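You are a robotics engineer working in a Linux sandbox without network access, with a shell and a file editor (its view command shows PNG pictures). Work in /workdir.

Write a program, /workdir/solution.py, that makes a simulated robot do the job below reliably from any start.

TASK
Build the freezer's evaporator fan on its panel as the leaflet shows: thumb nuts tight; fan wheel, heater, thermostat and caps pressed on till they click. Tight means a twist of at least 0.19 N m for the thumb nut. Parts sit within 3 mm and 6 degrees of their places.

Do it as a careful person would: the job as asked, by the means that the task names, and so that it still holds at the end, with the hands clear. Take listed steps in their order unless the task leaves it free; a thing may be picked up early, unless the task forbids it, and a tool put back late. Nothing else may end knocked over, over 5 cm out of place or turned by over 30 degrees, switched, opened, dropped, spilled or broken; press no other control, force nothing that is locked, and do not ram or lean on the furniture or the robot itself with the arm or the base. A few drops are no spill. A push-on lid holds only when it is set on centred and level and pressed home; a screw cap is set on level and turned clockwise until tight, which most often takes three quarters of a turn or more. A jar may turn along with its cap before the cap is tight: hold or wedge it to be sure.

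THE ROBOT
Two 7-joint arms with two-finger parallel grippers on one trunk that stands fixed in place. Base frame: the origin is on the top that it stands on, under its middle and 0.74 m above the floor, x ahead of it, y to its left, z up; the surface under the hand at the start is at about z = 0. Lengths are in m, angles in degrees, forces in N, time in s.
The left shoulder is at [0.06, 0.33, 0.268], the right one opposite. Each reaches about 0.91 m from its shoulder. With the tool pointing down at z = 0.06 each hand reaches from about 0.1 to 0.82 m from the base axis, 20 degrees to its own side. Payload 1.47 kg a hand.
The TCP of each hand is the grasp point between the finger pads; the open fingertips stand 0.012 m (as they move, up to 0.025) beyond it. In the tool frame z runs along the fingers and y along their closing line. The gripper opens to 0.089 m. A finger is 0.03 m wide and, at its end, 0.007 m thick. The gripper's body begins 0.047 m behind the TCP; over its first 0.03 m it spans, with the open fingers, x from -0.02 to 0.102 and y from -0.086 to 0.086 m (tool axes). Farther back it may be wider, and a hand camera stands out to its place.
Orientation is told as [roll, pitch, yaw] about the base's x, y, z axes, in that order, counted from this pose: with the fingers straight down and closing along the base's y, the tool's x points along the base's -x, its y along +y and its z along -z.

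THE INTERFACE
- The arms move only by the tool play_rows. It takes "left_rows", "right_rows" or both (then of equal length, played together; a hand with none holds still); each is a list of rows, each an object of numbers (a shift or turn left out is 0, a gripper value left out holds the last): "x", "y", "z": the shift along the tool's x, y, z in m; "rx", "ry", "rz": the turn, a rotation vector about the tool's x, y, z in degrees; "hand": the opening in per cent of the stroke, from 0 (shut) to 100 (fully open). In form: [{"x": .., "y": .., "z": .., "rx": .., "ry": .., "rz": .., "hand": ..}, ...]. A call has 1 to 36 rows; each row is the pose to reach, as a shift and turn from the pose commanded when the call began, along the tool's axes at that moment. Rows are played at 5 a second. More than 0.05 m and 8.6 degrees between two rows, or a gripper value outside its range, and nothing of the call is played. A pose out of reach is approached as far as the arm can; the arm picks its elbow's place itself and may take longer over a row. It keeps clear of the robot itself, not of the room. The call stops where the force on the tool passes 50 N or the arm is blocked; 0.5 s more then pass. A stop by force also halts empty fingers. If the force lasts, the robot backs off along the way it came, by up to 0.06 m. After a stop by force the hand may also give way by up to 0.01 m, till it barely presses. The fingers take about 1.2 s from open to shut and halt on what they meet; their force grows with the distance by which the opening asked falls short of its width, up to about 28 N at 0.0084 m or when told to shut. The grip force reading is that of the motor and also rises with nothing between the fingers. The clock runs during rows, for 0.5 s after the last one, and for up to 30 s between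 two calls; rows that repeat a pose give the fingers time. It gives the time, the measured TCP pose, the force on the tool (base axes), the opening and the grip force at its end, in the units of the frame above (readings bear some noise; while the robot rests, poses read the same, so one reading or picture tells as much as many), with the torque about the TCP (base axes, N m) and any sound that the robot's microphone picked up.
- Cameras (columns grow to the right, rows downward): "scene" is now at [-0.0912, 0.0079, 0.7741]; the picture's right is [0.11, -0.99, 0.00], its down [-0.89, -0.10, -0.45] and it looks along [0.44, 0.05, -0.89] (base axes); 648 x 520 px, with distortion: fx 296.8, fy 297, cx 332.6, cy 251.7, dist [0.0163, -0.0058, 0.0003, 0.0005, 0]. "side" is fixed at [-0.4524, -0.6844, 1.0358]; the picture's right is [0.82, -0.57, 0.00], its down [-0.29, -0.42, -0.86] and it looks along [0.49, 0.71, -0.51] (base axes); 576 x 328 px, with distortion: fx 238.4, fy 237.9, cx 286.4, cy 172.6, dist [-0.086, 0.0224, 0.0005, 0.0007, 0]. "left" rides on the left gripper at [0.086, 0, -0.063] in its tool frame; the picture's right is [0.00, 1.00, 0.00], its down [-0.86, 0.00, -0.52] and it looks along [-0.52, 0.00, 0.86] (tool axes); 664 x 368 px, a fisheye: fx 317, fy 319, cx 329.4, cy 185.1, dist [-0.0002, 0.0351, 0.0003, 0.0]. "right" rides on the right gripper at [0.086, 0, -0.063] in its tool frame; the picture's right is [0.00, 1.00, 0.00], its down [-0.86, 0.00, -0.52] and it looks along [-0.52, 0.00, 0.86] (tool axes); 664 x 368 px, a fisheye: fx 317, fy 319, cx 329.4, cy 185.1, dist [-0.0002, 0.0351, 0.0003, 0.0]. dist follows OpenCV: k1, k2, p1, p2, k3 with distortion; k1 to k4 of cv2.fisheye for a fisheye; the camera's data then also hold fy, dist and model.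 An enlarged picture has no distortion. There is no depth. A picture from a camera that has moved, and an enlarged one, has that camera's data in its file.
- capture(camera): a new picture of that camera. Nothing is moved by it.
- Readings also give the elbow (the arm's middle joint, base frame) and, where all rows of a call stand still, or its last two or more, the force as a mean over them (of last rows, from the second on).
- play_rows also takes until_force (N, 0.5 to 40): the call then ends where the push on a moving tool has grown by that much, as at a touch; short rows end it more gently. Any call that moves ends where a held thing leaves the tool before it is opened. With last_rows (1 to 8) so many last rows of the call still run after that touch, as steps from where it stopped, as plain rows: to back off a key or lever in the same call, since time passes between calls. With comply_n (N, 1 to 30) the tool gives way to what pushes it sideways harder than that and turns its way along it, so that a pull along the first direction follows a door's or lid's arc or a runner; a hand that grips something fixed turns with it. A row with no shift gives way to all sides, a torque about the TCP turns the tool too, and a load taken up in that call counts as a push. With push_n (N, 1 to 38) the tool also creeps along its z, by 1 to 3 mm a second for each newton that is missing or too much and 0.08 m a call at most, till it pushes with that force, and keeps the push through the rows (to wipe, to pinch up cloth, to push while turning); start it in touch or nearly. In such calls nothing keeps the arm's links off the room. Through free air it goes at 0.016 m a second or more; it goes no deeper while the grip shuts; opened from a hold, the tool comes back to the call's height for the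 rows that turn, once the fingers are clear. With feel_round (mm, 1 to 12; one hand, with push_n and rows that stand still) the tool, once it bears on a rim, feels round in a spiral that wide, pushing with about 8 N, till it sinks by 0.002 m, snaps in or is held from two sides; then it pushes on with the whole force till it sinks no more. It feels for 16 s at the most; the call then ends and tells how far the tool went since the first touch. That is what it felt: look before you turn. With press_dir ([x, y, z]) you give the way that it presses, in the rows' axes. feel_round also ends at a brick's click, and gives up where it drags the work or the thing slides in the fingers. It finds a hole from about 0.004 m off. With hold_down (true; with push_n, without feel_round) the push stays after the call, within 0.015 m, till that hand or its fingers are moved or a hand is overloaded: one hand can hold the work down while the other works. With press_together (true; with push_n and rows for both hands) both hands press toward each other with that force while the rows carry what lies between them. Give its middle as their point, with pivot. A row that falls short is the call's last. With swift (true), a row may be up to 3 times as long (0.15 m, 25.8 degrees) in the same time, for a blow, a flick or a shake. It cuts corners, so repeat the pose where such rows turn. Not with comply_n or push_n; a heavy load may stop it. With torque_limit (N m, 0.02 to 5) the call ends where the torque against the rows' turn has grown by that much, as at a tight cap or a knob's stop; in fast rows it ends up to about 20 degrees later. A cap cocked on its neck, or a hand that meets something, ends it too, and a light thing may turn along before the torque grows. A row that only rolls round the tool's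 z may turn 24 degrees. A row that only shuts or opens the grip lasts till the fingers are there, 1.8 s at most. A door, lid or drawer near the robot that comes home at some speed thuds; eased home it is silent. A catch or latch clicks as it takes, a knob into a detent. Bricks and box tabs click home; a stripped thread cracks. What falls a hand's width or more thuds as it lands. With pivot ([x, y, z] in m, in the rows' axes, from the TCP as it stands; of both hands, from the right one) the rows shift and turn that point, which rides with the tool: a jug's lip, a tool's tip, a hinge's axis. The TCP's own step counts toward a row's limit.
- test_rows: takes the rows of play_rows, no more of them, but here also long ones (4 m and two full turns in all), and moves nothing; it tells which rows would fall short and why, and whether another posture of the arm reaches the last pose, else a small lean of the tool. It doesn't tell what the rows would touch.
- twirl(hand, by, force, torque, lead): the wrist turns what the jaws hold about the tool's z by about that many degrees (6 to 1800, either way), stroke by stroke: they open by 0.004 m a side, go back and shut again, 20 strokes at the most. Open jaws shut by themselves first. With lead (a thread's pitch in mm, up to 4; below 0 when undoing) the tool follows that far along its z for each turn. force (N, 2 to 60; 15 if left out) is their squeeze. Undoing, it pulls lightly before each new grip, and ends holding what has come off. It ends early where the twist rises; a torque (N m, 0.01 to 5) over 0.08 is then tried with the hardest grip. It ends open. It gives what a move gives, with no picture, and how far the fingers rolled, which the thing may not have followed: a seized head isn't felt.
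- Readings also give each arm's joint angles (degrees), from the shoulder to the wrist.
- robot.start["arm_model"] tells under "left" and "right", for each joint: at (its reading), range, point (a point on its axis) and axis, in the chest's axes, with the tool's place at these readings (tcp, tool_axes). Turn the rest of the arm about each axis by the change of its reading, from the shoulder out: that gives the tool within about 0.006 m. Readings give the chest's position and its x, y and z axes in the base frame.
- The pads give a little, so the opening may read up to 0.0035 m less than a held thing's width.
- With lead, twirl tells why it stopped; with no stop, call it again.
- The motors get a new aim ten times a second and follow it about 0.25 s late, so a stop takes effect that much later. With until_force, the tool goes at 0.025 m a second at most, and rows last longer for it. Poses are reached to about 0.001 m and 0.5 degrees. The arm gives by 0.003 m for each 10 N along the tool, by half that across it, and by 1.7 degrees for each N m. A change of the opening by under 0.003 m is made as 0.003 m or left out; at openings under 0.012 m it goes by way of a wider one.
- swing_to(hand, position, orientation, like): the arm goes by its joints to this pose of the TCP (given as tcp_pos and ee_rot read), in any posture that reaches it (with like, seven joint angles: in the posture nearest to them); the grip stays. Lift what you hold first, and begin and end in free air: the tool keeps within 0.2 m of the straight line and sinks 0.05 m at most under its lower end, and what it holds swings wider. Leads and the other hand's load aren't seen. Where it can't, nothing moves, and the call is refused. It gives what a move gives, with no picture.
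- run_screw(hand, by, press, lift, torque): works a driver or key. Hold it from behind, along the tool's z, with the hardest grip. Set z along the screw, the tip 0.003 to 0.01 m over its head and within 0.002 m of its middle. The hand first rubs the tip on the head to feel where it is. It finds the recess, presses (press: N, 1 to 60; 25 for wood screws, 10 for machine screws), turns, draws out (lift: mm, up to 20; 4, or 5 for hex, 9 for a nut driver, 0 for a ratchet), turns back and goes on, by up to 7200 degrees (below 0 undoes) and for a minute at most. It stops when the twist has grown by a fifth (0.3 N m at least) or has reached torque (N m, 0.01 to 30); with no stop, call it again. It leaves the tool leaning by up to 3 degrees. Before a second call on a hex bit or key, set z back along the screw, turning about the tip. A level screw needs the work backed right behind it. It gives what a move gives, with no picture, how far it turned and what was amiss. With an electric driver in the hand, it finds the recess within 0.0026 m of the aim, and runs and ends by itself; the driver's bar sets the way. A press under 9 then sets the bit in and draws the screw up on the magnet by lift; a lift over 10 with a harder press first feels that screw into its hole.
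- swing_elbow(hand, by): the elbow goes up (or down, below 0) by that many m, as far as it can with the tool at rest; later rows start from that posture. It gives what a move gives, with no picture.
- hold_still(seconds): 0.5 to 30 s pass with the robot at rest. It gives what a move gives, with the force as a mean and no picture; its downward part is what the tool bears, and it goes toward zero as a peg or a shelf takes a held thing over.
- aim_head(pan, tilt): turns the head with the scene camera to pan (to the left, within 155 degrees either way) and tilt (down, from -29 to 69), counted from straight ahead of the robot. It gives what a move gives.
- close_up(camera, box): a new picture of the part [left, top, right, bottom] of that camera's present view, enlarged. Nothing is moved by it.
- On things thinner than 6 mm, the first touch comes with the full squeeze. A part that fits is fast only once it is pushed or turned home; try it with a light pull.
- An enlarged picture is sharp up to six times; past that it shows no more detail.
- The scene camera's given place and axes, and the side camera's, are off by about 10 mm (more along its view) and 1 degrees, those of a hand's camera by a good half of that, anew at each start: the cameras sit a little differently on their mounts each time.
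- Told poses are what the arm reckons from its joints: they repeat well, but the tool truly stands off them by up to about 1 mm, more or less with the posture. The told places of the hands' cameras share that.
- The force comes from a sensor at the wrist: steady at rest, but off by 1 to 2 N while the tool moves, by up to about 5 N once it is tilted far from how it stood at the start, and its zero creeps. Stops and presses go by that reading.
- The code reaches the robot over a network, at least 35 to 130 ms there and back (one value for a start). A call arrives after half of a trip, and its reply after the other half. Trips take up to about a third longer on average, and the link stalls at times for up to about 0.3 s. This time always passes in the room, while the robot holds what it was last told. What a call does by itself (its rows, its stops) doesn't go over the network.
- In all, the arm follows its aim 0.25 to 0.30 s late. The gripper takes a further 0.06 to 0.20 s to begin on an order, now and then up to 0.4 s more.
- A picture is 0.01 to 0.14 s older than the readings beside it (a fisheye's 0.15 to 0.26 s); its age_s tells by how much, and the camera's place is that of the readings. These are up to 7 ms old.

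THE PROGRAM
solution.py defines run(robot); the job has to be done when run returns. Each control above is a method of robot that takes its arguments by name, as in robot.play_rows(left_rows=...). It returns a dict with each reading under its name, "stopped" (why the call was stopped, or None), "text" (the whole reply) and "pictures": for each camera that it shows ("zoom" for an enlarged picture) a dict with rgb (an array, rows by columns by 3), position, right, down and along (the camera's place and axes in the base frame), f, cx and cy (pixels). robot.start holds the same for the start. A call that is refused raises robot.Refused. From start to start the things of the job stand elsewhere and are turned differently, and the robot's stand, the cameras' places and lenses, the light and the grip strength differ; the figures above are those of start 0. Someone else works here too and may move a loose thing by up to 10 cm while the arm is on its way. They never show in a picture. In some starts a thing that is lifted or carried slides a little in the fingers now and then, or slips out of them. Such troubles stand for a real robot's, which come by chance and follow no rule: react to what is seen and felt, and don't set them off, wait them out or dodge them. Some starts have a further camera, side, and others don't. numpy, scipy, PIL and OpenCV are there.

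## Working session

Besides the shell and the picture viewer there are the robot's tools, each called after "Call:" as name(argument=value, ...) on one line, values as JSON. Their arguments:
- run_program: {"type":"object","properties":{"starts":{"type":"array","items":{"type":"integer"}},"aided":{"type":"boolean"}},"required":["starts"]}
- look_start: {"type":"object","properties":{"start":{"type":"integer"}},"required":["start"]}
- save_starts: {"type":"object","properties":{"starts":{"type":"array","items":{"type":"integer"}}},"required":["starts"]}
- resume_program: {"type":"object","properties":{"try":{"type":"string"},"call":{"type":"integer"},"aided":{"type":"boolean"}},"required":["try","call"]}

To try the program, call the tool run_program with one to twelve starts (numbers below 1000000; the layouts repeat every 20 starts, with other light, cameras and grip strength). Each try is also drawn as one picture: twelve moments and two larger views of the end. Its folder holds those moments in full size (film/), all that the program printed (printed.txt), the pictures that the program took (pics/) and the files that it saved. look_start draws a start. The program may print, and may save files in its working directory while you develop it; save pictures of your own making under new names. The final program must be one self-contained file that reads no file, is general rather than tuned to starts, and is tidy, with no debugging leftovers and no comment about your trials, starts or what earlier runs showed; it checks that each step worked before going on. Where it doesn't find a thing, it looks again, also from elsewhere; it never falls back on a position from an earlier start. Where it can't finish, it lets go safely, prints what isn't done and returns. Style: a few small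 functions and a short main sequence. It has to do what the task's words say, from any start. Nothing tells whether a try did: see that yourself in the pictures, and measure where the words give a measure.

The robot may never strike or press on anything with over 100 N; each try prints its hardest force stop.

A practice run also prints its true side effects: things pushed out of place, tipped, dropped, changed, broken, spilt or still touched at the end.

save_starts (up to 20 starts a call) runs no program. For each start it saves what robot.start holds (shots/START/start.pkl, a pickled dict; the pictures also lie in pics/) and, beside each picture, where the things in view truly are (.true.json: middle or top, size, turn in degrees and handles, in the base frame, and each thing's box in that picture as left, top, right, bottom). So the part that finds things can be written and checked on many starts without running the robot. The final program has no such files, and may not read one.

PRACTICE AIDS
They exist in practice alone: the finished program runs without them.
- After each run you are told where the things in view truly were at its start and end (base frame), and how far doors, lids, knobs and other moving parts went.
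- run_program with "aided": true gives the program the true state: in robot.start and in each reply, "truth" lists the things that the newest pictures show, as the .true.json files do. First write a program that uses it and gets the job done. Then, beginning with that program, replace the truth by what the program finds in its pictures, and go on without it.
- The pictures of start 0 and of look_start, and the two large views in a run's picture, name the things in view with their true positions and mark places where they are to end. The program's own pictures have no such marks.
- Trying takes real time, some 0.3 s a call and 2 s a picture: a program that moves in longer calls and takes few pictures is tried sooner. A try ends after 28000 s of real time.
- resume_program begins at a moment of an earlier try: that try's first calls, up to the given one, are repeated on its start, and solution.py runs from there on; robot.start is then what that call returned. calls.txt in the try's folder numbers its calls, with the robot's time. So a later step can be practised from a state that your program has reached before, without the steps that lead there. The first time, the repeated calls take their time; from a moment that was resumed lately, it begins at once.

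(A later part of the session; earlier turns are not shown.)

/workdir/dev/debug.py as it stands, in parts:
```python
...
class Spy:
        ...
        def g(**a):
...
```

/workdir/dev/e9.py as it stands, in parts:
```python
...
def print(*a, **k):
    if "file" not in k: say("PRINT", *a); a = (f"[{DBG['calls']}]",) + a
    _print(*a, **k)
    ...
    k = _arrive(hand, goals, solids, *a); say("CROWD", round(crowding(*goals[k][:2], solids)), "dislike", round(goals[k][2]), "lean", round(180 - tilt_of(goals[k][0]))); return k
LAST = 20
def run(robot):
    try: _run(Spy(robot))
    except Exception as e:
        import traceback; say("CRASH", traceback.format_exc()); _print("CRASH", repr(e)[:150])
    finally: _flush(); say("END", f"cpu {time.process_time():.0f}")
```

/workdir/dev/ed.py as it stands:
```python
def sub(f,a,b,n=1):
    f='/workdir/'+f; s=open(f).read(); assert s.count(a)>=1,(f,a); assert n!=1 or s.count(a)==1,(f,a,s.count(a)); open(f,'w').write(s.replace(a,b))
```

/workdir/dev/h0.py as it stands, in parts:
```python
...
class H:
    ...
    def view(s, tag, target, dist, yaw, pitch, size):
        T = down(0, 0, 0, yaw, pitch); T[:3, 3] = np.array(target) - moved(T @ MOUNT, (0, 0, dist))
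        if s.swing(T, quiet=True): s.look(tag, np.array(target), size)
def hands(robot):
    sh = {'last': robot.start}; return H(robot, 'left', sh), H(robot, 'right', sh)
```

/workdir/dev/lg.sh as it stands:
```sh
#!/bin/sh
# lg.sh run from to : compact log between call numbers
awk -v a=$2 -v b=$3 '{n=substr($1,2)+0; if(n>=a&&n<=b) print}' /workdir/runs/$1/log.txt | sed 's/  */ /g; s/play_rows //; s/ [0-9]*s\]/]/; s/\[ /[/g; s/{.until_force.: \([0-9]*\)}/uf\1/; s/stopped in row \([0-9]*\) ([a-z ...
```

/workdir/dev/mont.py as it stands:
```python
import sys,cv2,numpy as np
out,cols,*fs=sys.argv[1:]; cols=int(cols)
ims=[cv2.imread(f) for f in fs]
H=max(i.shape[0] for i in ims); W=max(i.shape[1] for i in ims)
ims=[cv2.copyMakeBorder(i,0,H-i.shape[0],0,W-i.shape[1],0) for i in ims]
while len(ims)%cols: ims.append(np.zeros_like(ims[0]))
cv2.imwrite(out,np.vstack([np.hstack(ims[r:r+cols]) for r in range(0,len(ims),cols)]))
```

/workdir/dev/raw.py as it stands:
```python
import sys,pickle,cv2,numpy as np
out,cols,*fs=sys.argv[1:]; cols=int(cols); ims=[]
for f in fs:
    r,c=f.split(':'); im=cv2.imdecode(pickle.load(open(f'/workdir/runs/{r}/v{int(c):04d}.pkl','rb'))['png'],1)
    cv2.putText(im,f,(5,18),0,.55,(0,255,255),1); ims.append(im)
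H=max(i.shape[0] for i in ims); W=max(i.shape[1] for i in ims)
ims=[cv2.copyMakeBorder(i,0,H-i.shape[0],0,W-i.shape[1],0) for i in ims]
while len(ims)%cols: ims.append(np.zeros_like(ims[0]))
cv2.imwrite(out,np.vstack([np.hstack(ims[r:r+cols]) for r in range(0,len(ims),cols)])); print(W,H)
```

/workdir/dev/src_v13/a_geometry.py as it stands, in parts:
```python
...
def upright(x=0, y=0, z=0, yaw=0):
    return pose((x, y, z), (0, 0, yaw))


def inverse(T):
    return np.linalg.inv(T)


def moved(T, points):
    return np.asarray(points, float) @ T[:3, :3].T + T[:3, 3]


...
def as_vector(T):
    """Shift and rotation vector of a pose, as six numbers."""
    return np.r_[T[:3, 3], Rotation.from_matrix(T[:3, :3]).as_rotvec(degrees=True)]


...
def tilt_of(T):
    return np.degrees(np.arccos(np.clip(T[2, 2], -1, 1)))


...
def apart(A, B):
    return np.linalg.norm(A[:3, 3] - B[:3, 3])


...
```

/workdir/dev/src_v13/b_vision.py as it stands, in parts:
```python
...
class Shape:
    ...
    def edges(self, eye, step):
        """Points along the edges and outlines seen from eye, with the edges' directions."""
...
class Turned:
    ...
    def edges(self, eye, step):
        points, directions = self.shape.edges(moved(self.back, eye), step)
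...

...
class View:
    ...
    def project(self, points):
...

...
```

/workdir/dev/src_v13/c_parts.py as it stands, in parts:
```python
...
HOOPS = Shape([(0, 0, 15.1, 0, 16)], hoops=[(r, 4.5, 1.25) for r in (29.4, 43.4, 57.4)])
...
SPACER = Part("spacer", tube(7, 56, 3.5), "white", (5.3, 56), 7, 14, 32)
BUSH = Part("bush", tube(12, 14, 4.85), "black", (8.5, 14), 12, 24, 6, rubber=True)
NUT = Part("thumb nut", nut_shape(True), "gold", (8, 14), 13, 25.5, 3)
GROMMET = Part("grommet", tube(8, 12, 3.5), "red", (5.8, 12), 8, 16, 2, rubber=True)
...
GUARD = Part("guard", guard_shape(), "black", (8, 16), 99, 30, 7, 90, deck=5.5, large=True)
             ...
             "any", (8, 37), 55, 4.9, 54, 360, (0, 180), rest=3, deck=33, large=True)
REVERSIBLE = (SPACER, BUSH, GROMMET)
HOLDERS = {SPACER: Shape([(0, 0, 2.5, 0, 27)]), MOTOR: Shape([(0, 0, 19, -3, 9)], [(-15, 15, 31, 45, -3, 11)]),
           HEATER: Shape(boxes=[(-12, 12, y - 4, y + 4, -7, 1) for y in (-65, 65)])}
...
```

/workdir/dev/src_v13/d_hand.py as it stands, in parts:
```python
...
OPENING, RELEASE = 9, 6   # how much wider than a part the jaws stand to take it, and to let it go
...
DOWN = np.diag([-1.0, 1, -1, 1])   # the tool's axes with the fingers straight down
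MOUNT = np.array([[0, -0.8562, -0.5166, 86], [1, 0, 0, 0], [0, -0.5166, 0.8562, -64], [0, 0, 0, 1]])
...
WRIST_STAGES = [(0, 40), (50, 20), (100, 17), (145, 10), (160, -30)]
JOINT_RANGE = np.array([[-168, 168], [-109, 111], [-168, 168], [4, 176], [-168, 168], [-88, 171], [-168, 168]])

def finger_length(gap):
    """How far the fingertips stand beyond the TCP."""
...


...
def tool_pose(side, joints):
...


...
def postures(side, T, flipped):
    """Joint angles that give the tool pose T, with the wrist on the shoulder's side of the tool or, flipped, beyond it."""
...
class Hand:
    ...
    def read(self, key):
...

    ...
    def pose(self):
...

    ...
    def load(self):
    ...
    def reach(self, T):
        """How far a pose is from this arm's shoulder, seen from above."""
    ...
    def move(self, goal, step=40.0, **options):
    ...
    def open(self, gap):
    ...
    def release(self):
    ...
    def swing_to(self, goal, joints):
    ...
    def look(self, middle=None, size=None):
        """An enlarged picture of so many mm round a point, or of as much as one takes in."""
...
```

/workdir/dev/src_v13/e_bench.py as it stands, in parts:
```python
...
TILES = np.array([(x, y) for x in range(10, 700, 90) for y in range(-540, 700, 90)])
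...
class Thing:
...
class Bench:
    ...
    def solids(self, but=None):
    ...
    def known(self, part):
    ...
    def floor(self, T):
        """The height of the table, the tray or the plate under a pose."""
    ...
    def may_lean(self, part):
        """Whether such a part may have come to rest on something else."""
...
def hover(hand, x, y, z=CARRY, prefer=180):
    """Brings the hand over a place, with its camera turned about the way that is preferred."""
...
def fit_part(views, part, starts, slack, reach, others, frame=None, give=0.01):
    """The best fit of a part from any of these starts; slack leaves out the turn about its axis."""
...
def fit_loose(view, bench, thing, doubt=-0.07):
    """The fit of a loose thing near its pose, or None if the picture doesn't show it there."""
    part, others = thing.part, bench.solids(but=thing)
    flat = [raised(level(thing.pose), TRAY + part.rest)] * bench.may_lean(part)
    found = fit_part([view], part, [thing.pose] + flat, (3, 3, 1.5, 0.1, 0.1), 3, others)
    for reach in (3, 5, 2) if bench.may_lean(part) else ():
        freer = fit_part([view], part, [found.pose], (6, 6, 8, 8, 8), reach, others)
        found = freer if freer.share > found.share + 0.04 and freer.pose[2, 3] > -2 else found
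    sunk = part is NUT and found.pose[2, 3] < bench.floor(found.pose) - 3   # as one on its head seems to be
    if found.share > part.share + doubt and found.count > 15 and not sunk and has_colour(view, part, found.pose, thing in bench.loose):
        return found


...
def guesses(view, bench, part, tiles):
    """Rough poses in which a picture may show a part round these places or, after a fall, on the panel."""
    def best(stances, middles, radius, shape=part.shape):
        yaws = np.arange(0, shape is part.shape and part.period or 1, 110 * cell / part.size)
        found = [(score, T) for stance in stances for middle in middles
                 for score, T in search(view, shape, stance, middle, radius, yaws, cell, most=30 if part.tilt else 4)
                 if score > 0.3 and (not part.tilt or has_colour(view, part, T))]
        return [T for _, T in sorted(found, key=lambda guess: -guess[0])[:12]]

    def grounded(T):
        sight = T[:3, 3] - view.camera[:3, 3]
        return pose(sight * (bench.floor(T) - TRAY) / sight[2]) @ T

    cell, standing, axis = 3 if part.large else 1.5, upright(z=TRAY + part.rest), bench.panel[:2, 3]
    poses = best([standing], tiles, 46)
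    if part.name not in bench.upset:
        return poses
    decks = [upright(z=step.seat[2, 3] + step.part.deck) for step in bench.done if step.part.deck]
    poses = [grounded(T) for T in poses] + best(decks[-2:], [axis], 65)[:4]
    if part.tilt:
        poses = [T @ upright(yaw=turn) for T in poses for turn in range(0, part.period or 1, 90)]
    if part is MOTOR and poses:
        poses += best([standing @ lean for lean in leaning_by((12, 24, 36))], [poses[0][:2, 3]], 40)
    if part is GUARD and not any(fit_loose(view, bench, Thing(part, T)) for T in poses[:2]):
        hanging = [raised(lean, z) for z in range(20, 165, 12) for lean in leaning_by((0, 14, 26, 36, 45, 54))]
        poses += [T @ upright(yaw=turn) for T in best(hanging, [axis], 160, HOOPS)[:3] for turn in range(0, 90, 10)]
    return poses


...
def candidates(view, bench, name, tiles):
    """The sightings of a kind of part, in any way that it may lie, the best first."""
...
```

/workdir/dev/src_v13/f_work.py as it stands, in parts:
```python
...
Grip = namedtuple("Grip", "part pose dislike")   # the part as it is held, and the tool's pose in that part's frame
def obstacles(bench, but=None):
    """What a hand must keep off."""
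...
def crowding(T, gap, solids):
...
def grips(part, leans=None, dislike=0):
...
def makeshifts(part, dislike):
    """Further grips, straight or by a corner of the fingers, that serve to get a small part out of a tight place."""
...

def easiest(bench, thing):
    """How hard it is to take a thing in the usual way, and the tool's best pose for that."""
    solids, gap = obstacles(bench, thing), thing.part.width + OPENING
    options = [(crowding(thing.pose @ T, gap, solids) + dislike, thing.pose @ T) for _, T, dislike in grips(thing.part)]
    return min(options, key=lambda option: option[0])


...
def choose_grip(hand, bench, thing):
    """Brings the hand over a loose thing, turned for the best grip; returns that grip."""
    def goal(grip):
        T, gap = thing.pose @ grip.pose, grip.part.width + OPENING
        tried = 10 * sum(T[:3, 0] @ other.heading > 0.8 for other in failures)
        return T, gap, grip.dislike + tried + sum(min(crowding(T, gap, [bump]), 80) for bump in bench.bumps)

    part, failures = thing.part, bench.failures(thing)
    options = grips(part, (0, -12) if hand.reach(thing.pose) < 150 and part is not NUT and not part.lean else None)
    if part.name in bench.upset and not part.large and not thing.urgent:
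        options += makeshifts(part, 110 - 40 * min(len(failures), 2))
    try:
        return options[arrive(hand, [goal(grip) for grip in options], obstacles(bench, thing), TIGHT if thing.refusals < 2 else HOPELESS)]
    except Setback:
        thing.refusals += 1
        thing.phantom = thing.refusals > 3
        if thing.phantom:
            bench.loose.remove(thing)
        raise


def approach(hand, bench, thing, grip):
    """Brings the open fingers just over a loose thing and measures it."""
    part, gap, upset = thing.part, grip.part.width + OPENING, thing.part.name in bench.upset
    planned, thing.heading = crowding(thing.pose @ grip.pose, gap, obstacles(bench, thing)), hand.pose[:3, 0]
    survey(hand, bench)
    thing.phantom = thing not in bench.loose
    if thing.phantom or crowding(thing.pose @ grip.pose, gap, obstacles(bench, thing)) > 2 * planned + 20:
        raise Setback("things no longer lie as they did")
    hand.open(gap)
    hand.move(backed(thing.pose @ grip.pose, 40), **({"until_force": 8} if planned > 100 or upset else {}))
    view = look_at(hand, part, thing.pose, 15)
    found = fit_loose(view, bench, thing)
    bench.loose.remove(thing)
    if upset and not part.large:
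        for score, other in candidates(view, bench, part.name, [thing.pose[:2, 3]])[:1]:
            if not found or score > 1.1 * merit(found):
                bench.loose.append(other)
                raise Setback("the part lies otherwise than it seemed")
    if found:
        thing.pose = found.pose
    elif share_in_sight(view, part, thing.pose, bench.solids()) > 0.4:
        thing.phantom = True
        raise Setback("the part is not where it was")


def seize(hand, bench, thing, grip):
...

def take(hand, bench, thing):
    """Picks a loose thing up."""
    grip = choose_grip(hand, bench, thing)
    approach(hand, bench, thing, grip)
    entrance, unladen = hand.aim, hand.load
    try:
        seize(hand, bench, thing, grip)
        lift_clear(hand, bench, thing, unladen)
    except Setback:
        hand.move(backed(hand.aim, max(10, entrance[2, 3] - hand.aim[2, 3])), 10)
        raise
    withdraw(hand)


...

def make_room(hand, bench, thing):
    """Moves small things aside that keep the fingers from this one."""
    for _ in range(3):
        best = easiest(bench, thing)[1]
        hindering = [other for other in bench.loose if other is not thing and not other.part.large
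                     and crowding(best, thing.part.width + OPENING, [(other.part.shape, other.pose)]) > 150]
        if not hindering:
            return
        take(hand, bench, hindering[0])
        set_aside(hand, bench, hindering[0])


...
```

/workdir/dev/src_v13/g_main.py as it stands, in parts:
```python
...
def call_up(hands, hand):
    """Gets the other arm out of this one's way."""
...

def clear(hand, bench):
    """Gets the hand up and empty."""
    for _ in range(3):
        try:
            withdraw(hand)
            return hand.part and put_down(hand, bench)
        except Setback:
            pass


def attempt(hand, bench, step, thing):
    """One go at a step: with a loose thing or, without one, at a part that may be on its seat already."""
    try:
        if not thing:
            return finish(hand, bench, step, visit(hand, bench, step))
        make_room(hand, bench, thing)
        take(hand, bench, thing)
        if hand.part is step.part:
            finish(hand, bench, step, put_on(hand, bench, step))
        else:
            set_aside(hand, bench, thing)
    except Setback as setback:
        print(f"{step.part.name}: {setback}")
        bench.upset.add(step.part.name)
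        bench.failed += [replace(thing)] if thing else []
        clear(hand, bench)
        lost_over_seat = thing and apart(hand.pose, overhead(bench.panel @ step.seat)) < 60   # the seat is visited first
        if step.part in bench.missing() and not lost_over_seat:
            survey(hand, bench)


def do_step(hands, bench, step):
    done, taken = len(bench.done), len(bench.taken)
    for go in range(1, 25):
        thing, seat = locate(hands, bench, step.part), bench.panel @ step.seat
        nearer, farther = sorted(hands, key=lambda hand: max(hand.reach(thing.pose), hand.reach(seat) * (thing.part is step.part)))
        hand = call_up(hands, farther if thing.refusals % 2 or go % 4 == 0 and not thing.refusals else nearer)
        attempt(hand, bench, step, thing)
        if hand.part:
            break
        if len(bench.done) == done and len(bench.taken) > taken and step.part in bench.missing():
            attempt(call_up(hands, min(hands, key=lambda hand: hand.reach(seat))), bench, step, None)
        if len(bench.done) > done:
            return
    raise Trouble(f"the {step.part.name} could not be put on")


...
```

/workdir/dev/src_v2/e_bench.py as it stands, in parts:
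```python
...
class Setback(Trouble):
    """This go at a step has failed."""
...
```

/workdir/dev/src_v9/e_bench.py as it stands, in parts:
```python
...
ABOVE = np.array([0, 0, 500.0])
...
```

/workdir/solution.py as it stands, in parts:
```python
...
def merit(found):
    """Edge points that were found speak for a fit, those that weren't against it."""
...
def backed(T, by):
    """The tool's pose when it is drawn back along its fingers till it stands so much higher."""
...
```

```bash
cd /workdir; cat > /tmp/ik.py <<'E'
exec(open('/workdir/dev/lib.py').read())
def ik(T,q0,w=0.02):
    f=lambda q: np.r_[as_vector(inverse(T)@tool_pose(1,q))*[1,1,1,5,5,5],w*(q-q0)]
    r=least_squares(f,q0,bounds=(JOINT_RANGE[:,0]+1,JOINT_RANGE[:,1]-1)); return r.x,np.abs(r.fun[:6]).max()
def face(x,y,z,up=1):
    T=np.eye(4); T[:3,0]=(0,0,up); T[:3,2]=(0,-1,0); T[:3,1]=np.cross(T[:3,2],T[:3,0]); T[:3,3]=(x,y,z); return T
for yaw in (0,90,180,270): print('hover',yaw,[np.round(q) for q in postures(1,upright(380,200,400,yaw)@DOWN,False)])
for x in (380,430):
  for up in (1,-1):
    for s in (1,-1):
      q,e=ik(face(x,130,400,up),np.array([0,-20,0,110,80*s,80,0.]))
      if e>1: continue
      print(x,up,s,np.round(q),round(e,2),'elbow',np.round(tool_pose(1,q[:3])[:3,3]))
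      for y,z in ((130,310),(130,490),(-110,310),(-110,490),(-110,400)):
          q2,e=ik(face(x,y,z,up),q); print('      ',y,z,np.round(q2),round(e,2))
print([np.round(q) for q in postures(1,face(400,130,400),False)])
E
python3 /tmp/ik.py; grep -A12 "===== 15" runs/050_start26/log.txt | grep play_rows | cut -c1-130 | tail -3;  awk '/===== 15/{f=1} f&&/play_rows/{print; if(++n>8) exit}' runs/050_start26/log.txt | sed 's/  */ /g' | cut -c1-130 | tail -6
```

```text
hover 0 [array([  22.,  -24.,    0.,  112.,    0.,   92., -158.])]
hover 90 [array([ 22., -24.,   0., 112.,   0.,  92., -68.])]
hover 180 [array([ 22., -24.,   0., 112.,   0.,  92.,  22.])]
hover 270 [array([ 22., -24.,   0., 112.,   0.,  92., 112.])]
380 1 1 [   2.  -24.  -10.  146.   82.   94. -122.] 0.01 elbow [-14. 342. 556.]
       130 310 [   2.  -14.  -11.  151.   82.   94. -137.] 0.0
       130 490 [   2.  -30.   -9.  138.   84.   94. -108.] 0.0
       -110 310 [  23.   -2.   12.  138.  117.   67. -142.] 0.01
       -110 490 [  18.  -17.   17.  126.  107.   60. -113.] 0.01
       -110 400 [  20.  -12.   15.  134.  113.   63. -127.] 0.01
380 1 -1 [  91. -108.  -71.  152.  -30.   36.  -45.] 0.02 elbow [116. 613. 194.]
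       130 310 [  82. -108.  -88.  157.  -31.   36.  -60.] 0.0
       130 490 [ 100. -100.  -56.  144.  -24.   36.  -37.] 0.0
       -110 310 [138. -82. -92. 144. -29. -14. -56.] 0.01
       -110 490 [135. -67. -69. 133. -24.  -3. -35.] 0.01
       -110 400 [136. -73. -80. 141. -26. -10. -45.] 0.01
380 -1 1 [ -2. -24.  -7. 146.  83.  96.  58.] 0.0 elbow [-13. 334. 557.]
       130 310 [ -2. -13.  -7. 151.  82.  95.  43.] 0.0
       130 490 [ -2. -29.  -6. 138.  85.  96.  71.] 0.0
       -110 310 [ 19.  -2.  16. 138. 117.  67.  38.] 0.01
       -110 490 [ 14. -18.  20. 126. 108.  61.  67.] 0.01
       -110 400 [ 16. -12.  19. 134. 113.  63.  53.] 0.01
380 -1 -1 [ 14. -26. -20. 146.  80.  89.  59.] 0.01 elbow [-17. 368. 553.]
       130 310 [ 14. -15. -22. 151.  80.  91.  43.] 0.0
       130 490 [ 14. -31. -18. 138.  81.  89.  72.] 0.0
       -110 310 [ 34.  -2.   1. 138. 117.  66.  38.] 0.01
       -110 490 [ 31. -16.   6. 126. 105.  57.  66.] 0.0
       -110 400 [ 32. -11.   4. 134. 112.  61.  52.] 0.01
430 1 1 [  -0.  -14.   -7.  137.   84.   95. -123.] 0.01 elbow [ 40. 337. 565.]
       130 310 [  -1.   -4.   -8.  141.   84.   95. -137.] 0.0
       130 490 [  -0.  -19.   -7.  129.   85.   96. -110.] 0.0
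       -110 310 [  20.    5.   11.  130.  113.   68. -140.] 0.0
       -110 490 [  17.   -9.   15.  119.  104.   62. -113.] 0.0
       -110 400 [  18.   -4.   13.  126.  109.   64. -127.] 0.0
430 1 -1 [  99. -108.  -71.  143.  -33.   39.  -46.] 0.01 elbow [154. 602. 194.]
       130 310 [  91. -108.  -86.  147.  -31.   37.  -61.] 0.0
       130 490 [ 106. -100.  -58.  135.  -27.   39.  -39.] 0.0
       -110 310 [139. -88. -92. 135. -38.  -5. -51.] 0.01
       -110 490 [139. -72. -72. 125. -31.   5. -35.] 0.01
       -110 400 [139. -79. -81. 132. -34.  -1. -43.] 0.01
430 -1 1 [ -2. -14.  -6. 137.  84.  96.  57.] 0.0 elbow [ 40. 335. 565.]
       130 310 [ -2.  -4.  -6. 141.  84.  95.  43.] 0.0
       130 490 [ -2. -19.  -6. 129.  86.  96.  70.] 0.0
       -110 310 [ 19.   5.  13. 130. 113.  68.  40.] 0.0
       -110 490 [ 15.  -9.  16. 119. 104.  62.  67.] 0.0
       -110 400 [ 17.  -4.  15. 126. 109.  64.  53.] 0.0
430 -1 -1 [ 113.  -75.  -79.  111. -166.  -45.  -83.] 0.02 elbow [216. 568. 356.]
       130 310 [ 112.  -81.  -90.  116. -167.  -43.  -96.] 0.0
       130 490 [ 114.  -65.  -72.  100. -161.  -49.  -75.] 0.0
       -110 310 [ 147.  -83.  -90.  106. -167.  -17.  -97.] 0.0
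       -110 490 [ 149.  -58.  -82.   90. -160.  -27.  -76.] 0.0
       -110 400 [ 148.  -71.  -84.  101. -166.  -20.  -84.] 0.0
[array([ 82., -76., -65., 149.,  29.,  36., -90.]), array([-102.,  -76.,   65.,  149.,  151.,  164.,  -90.]), array([-98.,  76., 115., 149.,  29.,  36., -90.]), array([  78.,   76., -115.,  149.,  151.,  164.,  -90.])]
[648 1466s] play_rows right  [ 425.  -222.8   36.9] [0.1, -0.3, -179.8] F [-1.3, -0.3, 2.4] gap 30.7 
[651 1469s] play_rows right {'until_force': 9} [ 425.1 -222.4   56.7] [0.1, -0.3, -179.8] F [-0.9, 0.1, -0.3] gap 30.7 
[652 1471s] play_rows right  [ 424.8 -222.5  245.3] [0.1, -0.3, -179.8] F [-0.6, -0.1, -0.3] gap 30.7 
[648 1466s] play_rows right [ 425. -222.8 36.9] [0.1, -0.3, -179.8] F [-1.3, -0.3, 2.4] gap 30.7 
[651 1469s] play_rows right {'until_force': 9} [ 425.1 -222.4 56.7] [0.1, -0.3, -179.8] F [-0.9, 0.1, -0.3] gap 30.7 
[652 1471s] play_rows right [ 424.8 -222.5 245.3] [0.1, -0.3, -179.8] F [-0.6, -0.1, -0.3] gap 30.7 
[658 1476s] play_rows right [374.7 15.8 205.6] [0.3, -0.3, 152.9] F [-0.8, 0.0, -0.7] gap 30.7 
[662 1480s] play_rows right {'until_force': 6} [375.1 16.2 182. ] [0.3, -0.3, 152.9] F [-0.4, -0.1, -0.6] gap 30.7 
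[666 1484s] play_rows right {'until_force': 6} [375.2 15.2 178.2] [0.3, -0.3, 152.9] F [-0.8, -0.3, -0.1] gap 30.7 
```

```bash
cd /workdir; cat > /tmp/ik2.py <<'E'
exec(open('/tmp/ik.py').read().split('for yaw in')[0])
q,e=ik(face(400,90,400,-1),np.array([0,-20,0,140,85,90,58.]),0.01); print(q,e); q=np.round(q)
print(q.astype(int),np.round(tool_pose(1,q),2),np.round(tool_pose(-1,q),2))
q0=postures(1,upright(400,220,400,180)@DOWN,False)[0]
for k in np.linspace(q0,q,7): print(np.round(tool_pose(1,k)[:3,3]),np.round(tool_pose(1,k)[:3,2],2))
for y,z in ((-35,310),(-35,490),(90,310),(90,490)): print(np.round(ik(face(400,y,z,-1),q)[0]))
E
python3 /tmp/ik2.py
```

```text
[ -0.11 -20.61  -1.13 143.28  89.04  90.77  57.33] 9.747104863313928e-05
[  0 -21  -1 143  89  91  57] [[  0.02   1.    -0.01 397.97]
 [ -0.    -0.01  -1.    88.27]
 [ -1.     0.02   0.   404.37]
 [  0.     0.     0.     1.  ]] [[  0.02  -1.    -0.01 397.97]
 [  0.    -0.01   1.   -88.27]
 [ -1.    -0.02   0.   404.37]
 [  0.     0.     0.     1.  ]]
[400. 220. 400.] [ 0. -0. -1.]
[374. 181. 369.] [-0.16 -0.22 -0.96]
[354. 144. 355.] [-0.27 -0.45 -0.85]
[346. 112. 356.] [-0.31 -0.66 -0.68]
[351.  89. 368.] [-0.28 -0.84 -0.47]
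[369.  80. 386.] [-0.18 -0.96 -0.23]
[398.  88. 404.] [-0.01 -1.    0.  ]
[ 11.  -6.  11. 143. 107.  76.  41.]
[  8. -21.  13. 131. 101.  73.  69.]
[ -0. -10.  -1. 148.  89.  91.  43.]
[ -0. -26.  -1. 135.  89.  91.  71.]
```

```bash
cd /workdir; cat > /tmp/e.py <<'E'
exec(open('/workdir/dev/ed.py').read())
sub('src/c_parts.py','''REVERSIBLE = (SPACER, BUSH, GROMMET)
''','''BY_AN_EYE = replace(GUARD, width=16)
OVERTURN = pose((0, 0, 9), (180, 0, 0))   # turns the guard over where it lies
REVERSIBLE = (SPACER, BUSH, GROMMET)
''')
sub('src/d_hand.py','''JOINT_RANGE =''','''FACING = (0, -21, 0, 143, 90, 90, 58)   # the joint angles with which the tools point at each other
JOINT_RANGE =''')
sub('src/e_bench.py','''    sunk = part is NUT''','''    if part is GUARD and bench.may_lean(part):
        found = max(found, fit_part([view], part, [found.pose @ OVERTURN], (6, 6, 8, 8, 8), 3, others), key=merit)
    sunk = part is NUT''')
sub('src/f_work.py','''def easiest(''','''def eye_grips(T):
    """The grips for a guard that lies upside down in the pose T; a raised eye is best."""
    return [Grip(BY_AN_EYE, upright(x, y, 10 - finger_length(16), np.degrees(np.arctan2(y, x)) + turn), -moved(T, (x, y, 0))[2])
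            for x, y in PILLARS for turn in (0, 180)]


def easiest(''')
sub('src/f_work.py','''        options += makeshifts(part, 110 - 40 * min(len(failures), 2))
''','''        options += makeshifts(part, 110 - 40 * min(len(failures), 2))
    if part is GUARD and tilt_of(thing.pose) > 90:
        options = eye_grips(thing.pose)
''')
sub('src/f_work.py','''def make_room(''','''def pass_over(giver, taker, bench):
    """Turns the guard the right way up: the hands face each other, and the empty one takes it by its hub."""
    for hand in (giver, taker):
        if not (hover(hand, 400, 220 * hand.side, 400) and hand.swing_to(tool_pose(hand.side, FACING), FACING)):
            raise Setback("the arm can't get there")
    thing = Thing(GUARD, giver.pose @ giver.held)
    grip = max(grips(GUARD), key=lambda grip: (thing.pose @ grip.pose)[:3, 0] @ taker.aim[:3, 0] - grip.dislike)
    taker.open(GUARD.width + OPENING)
    for back in (110, 40):
        taker.move(thing.pose @ grip.pose @ upright(z=-back), 20, until_force=6)
        found = fit_loose(taker.look(), bench, thing)
        if not found:
            raise Setback("the part has shifted too far in the fingers")
        thing.pose = found.pose
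    seize(taker, bench, thing, grip)
    giver.release()
    taker.move(taker.aim @ upright(z=-120), 20)
    hover(taker, 400, 220 * taker.side, 400)


def make_room(''')
sub('src/g_main.py','''def attempt(hand, bench, step, thing):
    """One go at a step: with a loose thing or, without one, at a part that may be on its seat already."""
    try:
''','''def attempt(hands, hand, bench, step, thing):
    """One go at a step: with a loose thing or, without one, at a part that may be on its seat already."""
    try:
        call_up(hands, hand)
''')
sub('src/g_main.py','''        take(hand, bench, thing)
        if hand.part is step.part:''','''        take(hand, bench, thing)
        if hand.part is BY_AN_EYE:
            pass_over(hand, hands[hand.side > 0], bench)
            hand = call_up(hands, hands[hand.side > 0])
        if hand.part is step.part:''')
sub('src/g_main.py','''        clear(hand, bench)
        lost_over_seat''','''        hand = call_up(hands, next((holder for holder in hands if holder.part), hand))
        clear(hand, bench)
        lost_over_seat''')
sub('src/g_main.py','''        hand = call_up(hands, farther if thing.refusals % 2 or go % 4 == 0 and not thing.refusals else nearer)
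        attempt(hand, bench, step, thing)
        if hand.part:
            break
''','''        attempt(hands, farther if thing.refusals % 2 or go % 4 == 0 and not thing.refusals else nearer, bench, step, thing)
        if any(hand.part for hand in hands):
            break
''')
sub('src/g_main.py','''attempt(call_up(hands, min(hands, key=lambda hand: hand.reach(seat))), bench, step, None)''','''attempt(hands, min(hands, key=lambda hand: hand.reach(seat)), bench, step, None)''')
E
python3 /tmp/e.py; cat > /tmp/g.py <<'E'
exec(open('/workdir/dev/lib.py').read())
import sys
def tiles_of(view):
    middle=view.tool[:2,3]
    pixels = view.project(np.c_[TILES, np.zeros(len(TILES))])[0] / view.rgb.shape[1::-1]
    return TILES[(np.abs(pixels - 0.5) < 0.6).all(1) & (np.hypot(*(TILES - middle).T) < 230)]
for f in sys.argv[1:]:
    r,c=f.split(':'); v=load(f'/workdir/runs/{r}/v{int(c):04d}.pkl'); b=v.bench; b.upset.add('guard'); b.failed=[]
    b.loose=[t for t in b.loose if t.part.name!='guard']
    t0=time.time(); cs=candidates(v,b,'guard',tiles_of(v)); print(f,f'{time.time()-t0:.0f}s',len(cs),end=' ')
    for s,t in cs[:1]:
        a=fit_part([v],GUARD,[t.pose],(6,6,8,8,8),3,b.solids()); c=fit_part([v],GUARD,[t.pose@OVERTURN],(6,6,8,8,8),3,b.solids())
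        print(round(s),np.round(t.pose[:3,3]),'tilt',round(tilt_of(t.pose)),round(a.share,2),'other',round(c.share,2),end='')
    print()
E
python3 /tmp/g.py 050_start28:{858,862,866,868,871,873,875,877,880,883,889,899,903}
```

```text
050_start28:858 10s 0 
050_start28:862 26s 1 193 [388. 175.  20.] tilt 118 0.77 other 0.67
050_start28:866 17s 0 
050_start28:868 11s 0 
050_start28:871 9s 0 
050_start28:873 31s 0 
050_start28:875 9s 0 
050_start28:877 8s 1 218 [ 456. -107.   35.] tilt 164 0.75 other 0.61
050_start28:880 9s 1 401 [ 456. -106.   36.] tilt 165 0.79 other 0.61
050_start28:883 38s 0 
050_start28:889 9s 0 
050_start28:899 42s 0 
050_start28:903 10s 0 
```

```bash
cd /workdir; python3 dev/raw.py viz/a.png 4 050_start28:{858,862,866,868,871,873,875,883} > /dev/null; python3 -c "
import cv2;i=cv2.imread('viz/a.png');cv2.imwrite('viz/a.png',cv2.resize(i,None,fx=.6,fy=.6,interpolation=cv2.INTER_AREA))"
```

```text
(no output)
```

View /workdir/viz/a.png

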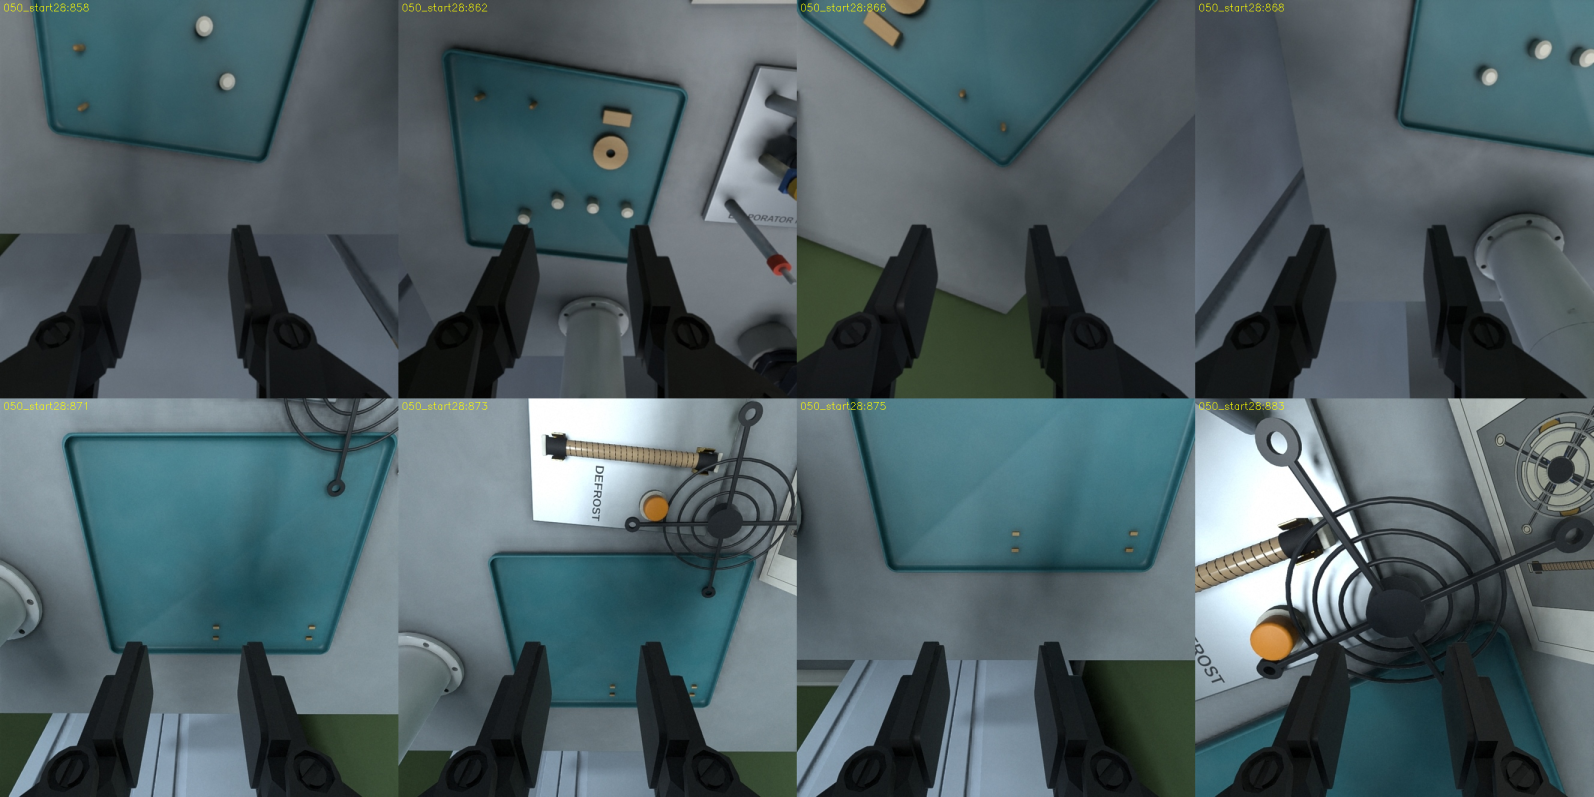

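```bash
cd /workdir; cat > /tmp/e.py <<'E'
exec(open('/workdir/dev/ed.py').read())
sub('src/e_bench.py','''    sunk = part is NUT and found.pose[2, 3] < bench.floor(found.pose) - 3   # as one on its head seems to be
''','''    lowest = moved(found.pose, part.shape.edges(ABOVE, 8)[0])[:, 2].min()
    sunk = lowest < (bench.floor(found.pose) - 3 if part is NUT else -10)   # a nut on its head looks like one that is sunk
''')
sub('src/e_bench.py','''        poses += [T @ upright(yaw=turn) for T in best(hanging, [axis], 160, HOOPS)[:3] for turn in range(0, 90, 10)]
''','''        under_hand = (view.camera @ inverse(MOUNT))[:2, 3]
        poses += [T @ upright(yaw=turn) for T in best(hanging, [under_hand], 160, HOOPS)[:3] for turn in range(0, 90, 10)]
''')
E
python3 /tmp/e.py; L=$(grep -H "SEEN guard" runs/04[349]*/log.txt runs/050_start3[02]/log.txt | awk -F'[/[ ]' '$4>400{print $2":"$4}' | awk -F: '!s[$1]++'); echo $L | tr ' ' '\n' | xargs -P 4 -n 2 python3 /tmp/g.py 2>&1 | cut -c1-120; echo 050_start28:{862,873,877,880} | xargs -P 4 -n 1 python3 /tmp/g.py; nproc
```

```text
044_start16:623 25s 1 329 [ 398. -102.   15.] tilt 0 0.71 other 0.7
049_start19:452 20s 2 270 [ 430. -143.    7.] tilt 0 0.69 other 0.62
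043_start2:810 24s 1 387 [350. -89.  14.] tilt 0 0.8 other 0.74
043_start9:421 23s 1 352 [ 378. -240.    6.] tilt 1 0.75 other 0.72
044_start12:552 18s 2 192 [ 427. -242.    3.] tilt 1 0.76 other 0.61
044_start15:806 104s 1 560 [347. -37. 125.] tilt 4 0.76 other 0.65
044_start10:439 21s 1 238 [ 428. -242.    7.] tilt 0 0.63 other 0.6
044_start11:794 102s 2 361 [255.  26.  75.] tilt 46 0.74 other 0.62
049_start25:840 88s 3 381 [415.  -5.  59.] tilt 53 0.73 other 0.58
050_start32:766 10s 1 353 [ 429. -238.    5.] tilt 1 0.72 other 0.71
049_start20:719 90s 2 528 [322. -34. 115.] tilt 33 0.79 other 0.61
049_start22:1081 10s 1 354 [353. -92.  15.] tilt 0 0.75 other 0.72
050_start28:877 21s 1 218 [ 456. -107.   35.] tilt 164 0.75 other 0.61
050_start28:880 22s 1 401 [ 456. -106.   36.] tilt 165 0.79 other 0.61
050_start28:862 44s 0 
050_start28:873 52s 12 352 [ 455. -105.   37.] tilt 164 0.8 other 0.63
2
```

```bash
cd /workdir; cat > /tmp/g2.py <<'E'
exec(open('/workdir/dev/lib.py').read())
import sys
for f in sys.argv[1:]:
    r,c=f.split(':'); fs=sorted(glob.glob(f'/workdir/runs/{r}/v*.pkl')); fs=[x for x in fs if int(c)<int(x[-8:-4])<int(c)+14][:3]; T=None; out=[]
    for x in fs:
        v=load(x); b=v.bench; k=b.known(GUARD)
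        if not k: continue
        th=k[0]; o=b.solids(but=th)
        def conv(T):
            for reach in (3,3,2): g=fit_part([v],GUARD,[T],(6,6,8,8,8),reach,o); T=g.pose
            return g
        a=conv(th.pose); c2=conv(a.pose@OVERTURN)
        out.append(f'[d{apart(v.camera,a.pose):.0f} t{tilt_of(a.pose):.0f} {a.share:.2f}/{a.count} {c2.share:.2f}/{c2.count} dz{c2.pose[2,3]-a.pose[2,3]:.0f}]')
    print(f,*out)
E
echo 044_start16:623 049_start19:452 043_start2:810 043_start9:421 044_start12:552 044_start15:806 044_start10:439 044_start11:794 049_start25:840 050_start32:766 049_start20:719 049_start22:1081 050_start28:877 050_start30:731 | xargs -P 2 -n 7 python3 /tmp/g2.py
```

```text
044_start16:623 [d305 t0 0.71/794 0.70/761 dz8] [d158 t1 0.71/1075 0.64/1096 dz9]
049_start19:452 [d202 t1 0.75/224 0.60/205 dz12] [d181 t0 0.77/70 0.33/55 dz11]
043_start2:810 [d307 t1 0.80/795 0.74/761 dz8] [d160 t1 0.72/1269 0.61/1271 dz9]
043_start9:421 [d347 t0 0.79/708 0.66/685 dz8] [d377 t0 0.00/0 0.00/0 dz9] [d478 t0 0.79/526 0.61/517 dz10]
044_start12:552 [d321 t0 0.00/0 0.00/0 dz9] [d305 t0 0.00/0 0.00/0 dz9]
044_start15:806 [d190 t5 0.77/1162 0.68/1149 dz9] [d152 t5 0.75/1321 0.62/1324 dz9]
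044_start10:439 [d202 t1 0.76/224 0.62/204 dz12] [d183 t1 0.77/87 0.34/59 dz14] [d346 t8 0.49/271 0.44/268 dz6]
044_start11:794 [d203 t44 0.70/586 0.65/570 dz6] [d155 t46 0.67/1155 0.47/1159 dz4]
049_start25:840 [d282 t53 0.70/782 0.57/758 dz6] [d178 t53 0.70/1178 0.57/1174 dz5]
050_start32:766 [d314 t0 0.81/771 0.75/741 dz7] [d157 t0 0.68/1309 0.52/1325 dz9]
049_start20:719 [d229 t33 0.82/884 0.69/888 dz8] [d168 t33 0.77/1174 0.62/1185 dz8]
049_start22:1081 [d304 t1 0.72/798 0.70/767 dz9] [d161 t1 0.72/1221 0.59/1227 dz10]
050_start28:877 [d294 t14 0.57/810 0.79/802 dz12] [d150 t16 0.62/1253 0.72/1271 dz9]
050_start30:731
```

```bash
cd /workdir; cat > /tmp/e.py <<'E'
exec(open('/workdir/dev/ed.py').read())
sub('src/e_bench.py','''    if part is GUARD and bench.may_lean(part):
        found = max(found, fit_part([view], part, [found.pose @ OVERTURN], (6, 6, 8, 8, 8), 3, others), key=merit)
''','''    if part is GUARD and bench.may_lean(part):
        other_way_up = fit_part([view], part, [found.pose @ OVERTURN], (6, 6, 8, 8, 8), 3, others)
        found = other_way_up if other_way_up.share > found.share + 0.04 else found
''')
sub('src/f_work.py','''    if thing.phantom or crowding(thing.pose @ grip.pose, gap, obstacles(bench, thing)) > 2 * planned + 20:
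''','''    goal = thing.pose @ grip.pose
    if thing.phantom or tilt_of(goal) < 90 or crowding(goal, gap, obstacles(bench, thing)) > 2 * planned + 20:
''')
sub('src/f_work.py','''    hand.move(backed(thing.pose @ grip.pose, 40), **(''','''    hand.move(backed(goal, 40), **(''')
sub('src/f_work.py','''    if upset and not part.large:
        for score, other in candidates(view, bench, part.name, [thing.pose[:2, 3]])[:1]:
            if not found or score > 1.1 * merit(found):
                bench.loose.append(other)
                raise Setback("the part lies otherwise than it seemed")
''','''    rivals = candidates(view, bench, part.name, [thing.pose[:2, 3]]) if upset and not part.large else []
    if found and tilt_of(found.pose @ grip.pose) < 90:   # it lies the other way up
        rivals = [(np.inf, Thing(part, found.pose))]
    if rivals and (not found or rivals[0][0] > 1.1 * merit(found)):
        bench.loose.append(rivals[0][1])
        raise Setback("the part lies otherwise than it seemed")
''')
sub('src/f_work.py','''        found = fit_loose(taker.look(), bench, thing)
        if not found:
            raise Setback("the part has shifted too far in the fingers")
        thing.pose = found.pose
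''','''        view = taker.look()
        for reach in (8, 5, 3):
            thing.pose, share, _ = fit_part([view], GUARD, [thing.pose], (6, 6, 8, 8, 8), reach, [])
        if share < 0.5:
            raise Setback("the part has shifted too far in the fingers")
''')
sub('dev/e9.py','''LAST = 20
''','''LAST = 20
_fl = fit_loose
def fit_loose(*a, **k):
    was, DBG["fits"] = DBG.get("fits", True), False
    f = _fl(*a, **k); DBG["fits"] = was
    if was and f and apart(a[0].camera, f.pose) < 215: say("   fit", a[2].part.name + "~" * bool(a[2].part.tilt), f"{f.share:.2f}/{f.count}", as_vector(f.pose), "tilt", round(tilt_of(f.pose)))
    return f
''')
E
python3 /tmp/e.py; python3 dev/res.py runs/050_start28/v0877.pkl dev/e9.py; echo "LAST = 16" >> solution.py
```

```text
call 877 done 15
```

Call:
resume_program(try="050_start28", call=877)

```text
start 28: the program ran to its end; ended at 2197 s after 40 calls; force stops 0; side effects: none; picture: runs/053_start28/film.png
truly, at the start (base frame, m): fan panel middle [0.368, 0.026, 0.073], turned -95.0 degrees; motor bush middle [0.388, 0.453, 0.011], turned -99.0 degrees; motor bush middle [0.379, 0.395, 0.011], turned -99.0 degrees; fan motor middle [0.4, 0.306, 0.053], turned -99.0 degrees; long spacer middle [0.447, 0.446, 0.032], turned -99.0 degrees; long spacer middle [0.439, 0.391, 0.032], turned -99.0 degrees; motor strap middle [0.261, 0.352, 0.009], turned -99.0 degrees; fan guard middle [0.426, -0.24, 0.012], turned -90.0 degrees; red grommet middle [0.286, -0.291, 0.01], turned -95.0 degrees; red grommet middle [0.283, -0.393, 0.01], turned -123.0 degrees; red grommet middle [0.248, -0.305, 0.01], turned -117.0 degrees; red grommet middle [0.271, -0.341, 0.01], turned -90.0 degrees; thumb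 nut middle [0.33, 0.458, 0.011], turned -99.0 degrees; thumb nut middle [0.274, 0.467, 0.011], turned -99.0 degrees; evaporator fan wheel middle [0.27, -0.214, 0.019], turned -90.0 degrees; push cap middle [0.32, 0.374, 0.014], turned -99.0 degrees
truly, at the end (base frame, m): fan panel middle [0.368, 0.027, 0.073], turned -95.0 degrees; motor bush middle [0.374, 0.082, 0.061], turned 67.0 degrees; motor bush middle [0.374, 0.082, 0.019], turned 105.0 degrees; fan motor middle [0.388, 0.081, 0.063], turned -96.0 degrees; long spacer middle [0.369, 0.035, 0.04], turned -164.0 degrees; long spacer middle [0.378, 0.127, 0.04], turned -144.0 degrees; motor strap middle [0.374, 0.081, 0.073], turned 85.0 degrees; fan guard middle [0.373, 0.081, 0.136], turned -5.0 degrees; red grommet middle [0.315, 0.151, 0.122], turned 174.0 degrees; red grommet middle [0.431, 0.012, 0.122], turned -54.0 degrees; red grommet middle [0.303, 0.024, 0.122], turned -166.0 degrees; red grommet middle [0.442, 0.14, 0.122], turned 147.0 degrees; thumb nut middle [0.34, -0.03, 0.024], turned 124.0 degrees; thumb nut middle [0.377, 0.127, 0.084], turned -43.0 degrees; evaporator fan wheel middle [0.374, 0.082, 0.108], turned -95.0 degrees; push cap middle [0.32, 0.374, 0.014], turned -99.0 degrees
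[916] The fan is built.
```

```bash
cd /workdir; sh dev/lg.sh 053_start28 877 903 150 | grep -v "fit P"; ls runs/053_start28/v*.jpg | tr '\n' ' '; python3 dev/mont.py viz/a.png 3 $(ls runs/053_start28/v*.jpg | sed -n '2,7p');python3 -c "
import cv2;i=cv2.imread('viz/a.png');cv2.imwrite('viz/a.png',cv2.resize(i,None,fx=.7,fy=.7,interpolation=cv2.INTER_AREA))"
```

```text
[877] ===== 15 guard
[878] swing_to [329.6 -229.7 244.2] [0.1, -0.1, -90.0] F [0.1, 0.9, -0.2] gap 35.9 [21 -38 0 147 0 70 -69]
[880] swing_to [329.9 -110.3 245.3] [0.0, -0.1, -90.0] F [-0.1, 0.9, 0.0] gap 35.9 [38 -24 1 138 0 67 -51]
[881] SEEN guard tilt 0 417@[419. -98. 27.]
[882] swing_to [430.6 -108. 244.8] [-11.7, -1.4, -132.1] F [0.0, 0.8, -0.2] gap 35.9 [98 -10 -68 118 1 71 -18]
[883] CROWD 5 dislike 0 lean 12
[885] [430.5 -106.9 244.7] [-11.7, -1.3, -132.1] F [0.0, 0.8, -0.3] gap 38.6 
[886] uf8 [431.7 -107.1 98. ] [-11.7, -1.4, -132.1] F [0.3, 0.9, -0.2] gap 38.6 
[887] fit guard 0.70/1374 [419.73 -98.4 26.65 12.27 3.77 77.32] tilt 12
[888] uf6 [425. -102.3 57.9] [-11.7, -1.4, -132.1] F [0.1, 0.8, -0.2] gap 38.6 
[889] [425.2 -102.4 57.8] [-12.1, -1.7, -132.1] F [0.6, 0.5, -0.2] gap 30.8 
[891] fit guard 0.68/1511 [419.84 -98.29 26.24 12.51 3.85 77.14] d [0.11 0.12 -0.41 0.11 0.21 -0.17]
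[892] uf9 [424.8 -102.4 60.2] [-12.1, -1.7, -132.1] F [0.2, 1.1, -1.2] gap 30.8 
[893] uf9 [425.6 -102.6 203. ] [-12.1, -1.7, -132.1] F [0.1, 0.6, -1.3] gap 30.8 
[894] [424.9 -102.3 244.8] [-11.6, -1.8, -132.2] F [0.2, 0.8, -1.2] gap 30.8 
[895] swing_to [372.7 80.4 245. ] [0.0, 0.0, -125.2] F [0.2, 0.7, -1.2] gap 30.8 [50 8 2 104 0 68 -2]
[896] CROWD 1 dislike 4 lean 0
[898] fit guard 0.69/1519 [373.05 80.77 212.96 -0.18 -0.11 84.54] d [0.09 0.06 0.24 -0. -0.1 0.01]
[900] [372.8 80.2 204.6] [-0.1, 0.0, -125.3] F [0.0, 1.1, -1.3] gap 30.8 
[902] fit guard 0.70/1520 [373.1 80.58 172.53 -0.07 -0.02 84.44] d [-0. -0.02 -0.04 -0.03 0.04 -0. ]
runs/053_start28/v0879.jpg runs/053_start28/v0881.jpg runs/053_start28/v0884.jpg runs/053_start28/v0887.jpg runs/053_start28/v0890.jpg runs/053_start28/v0891.jpg runs/053_start28/v0897.jpg runs/053_start28/v0898.jpg runs/053_start28/v0899.jpg runs/053_start28/v0901.jpg runs/053_start28/v0902.jpg runs/053_start28/v0903.jpg runs/053_start28/v0905.jpg runs/053_start28/v0906.jpg runs/053_start28/v0907.jpg runs/053_start28/v0914.jpg runs/053_start28/v0915.jpg 
```

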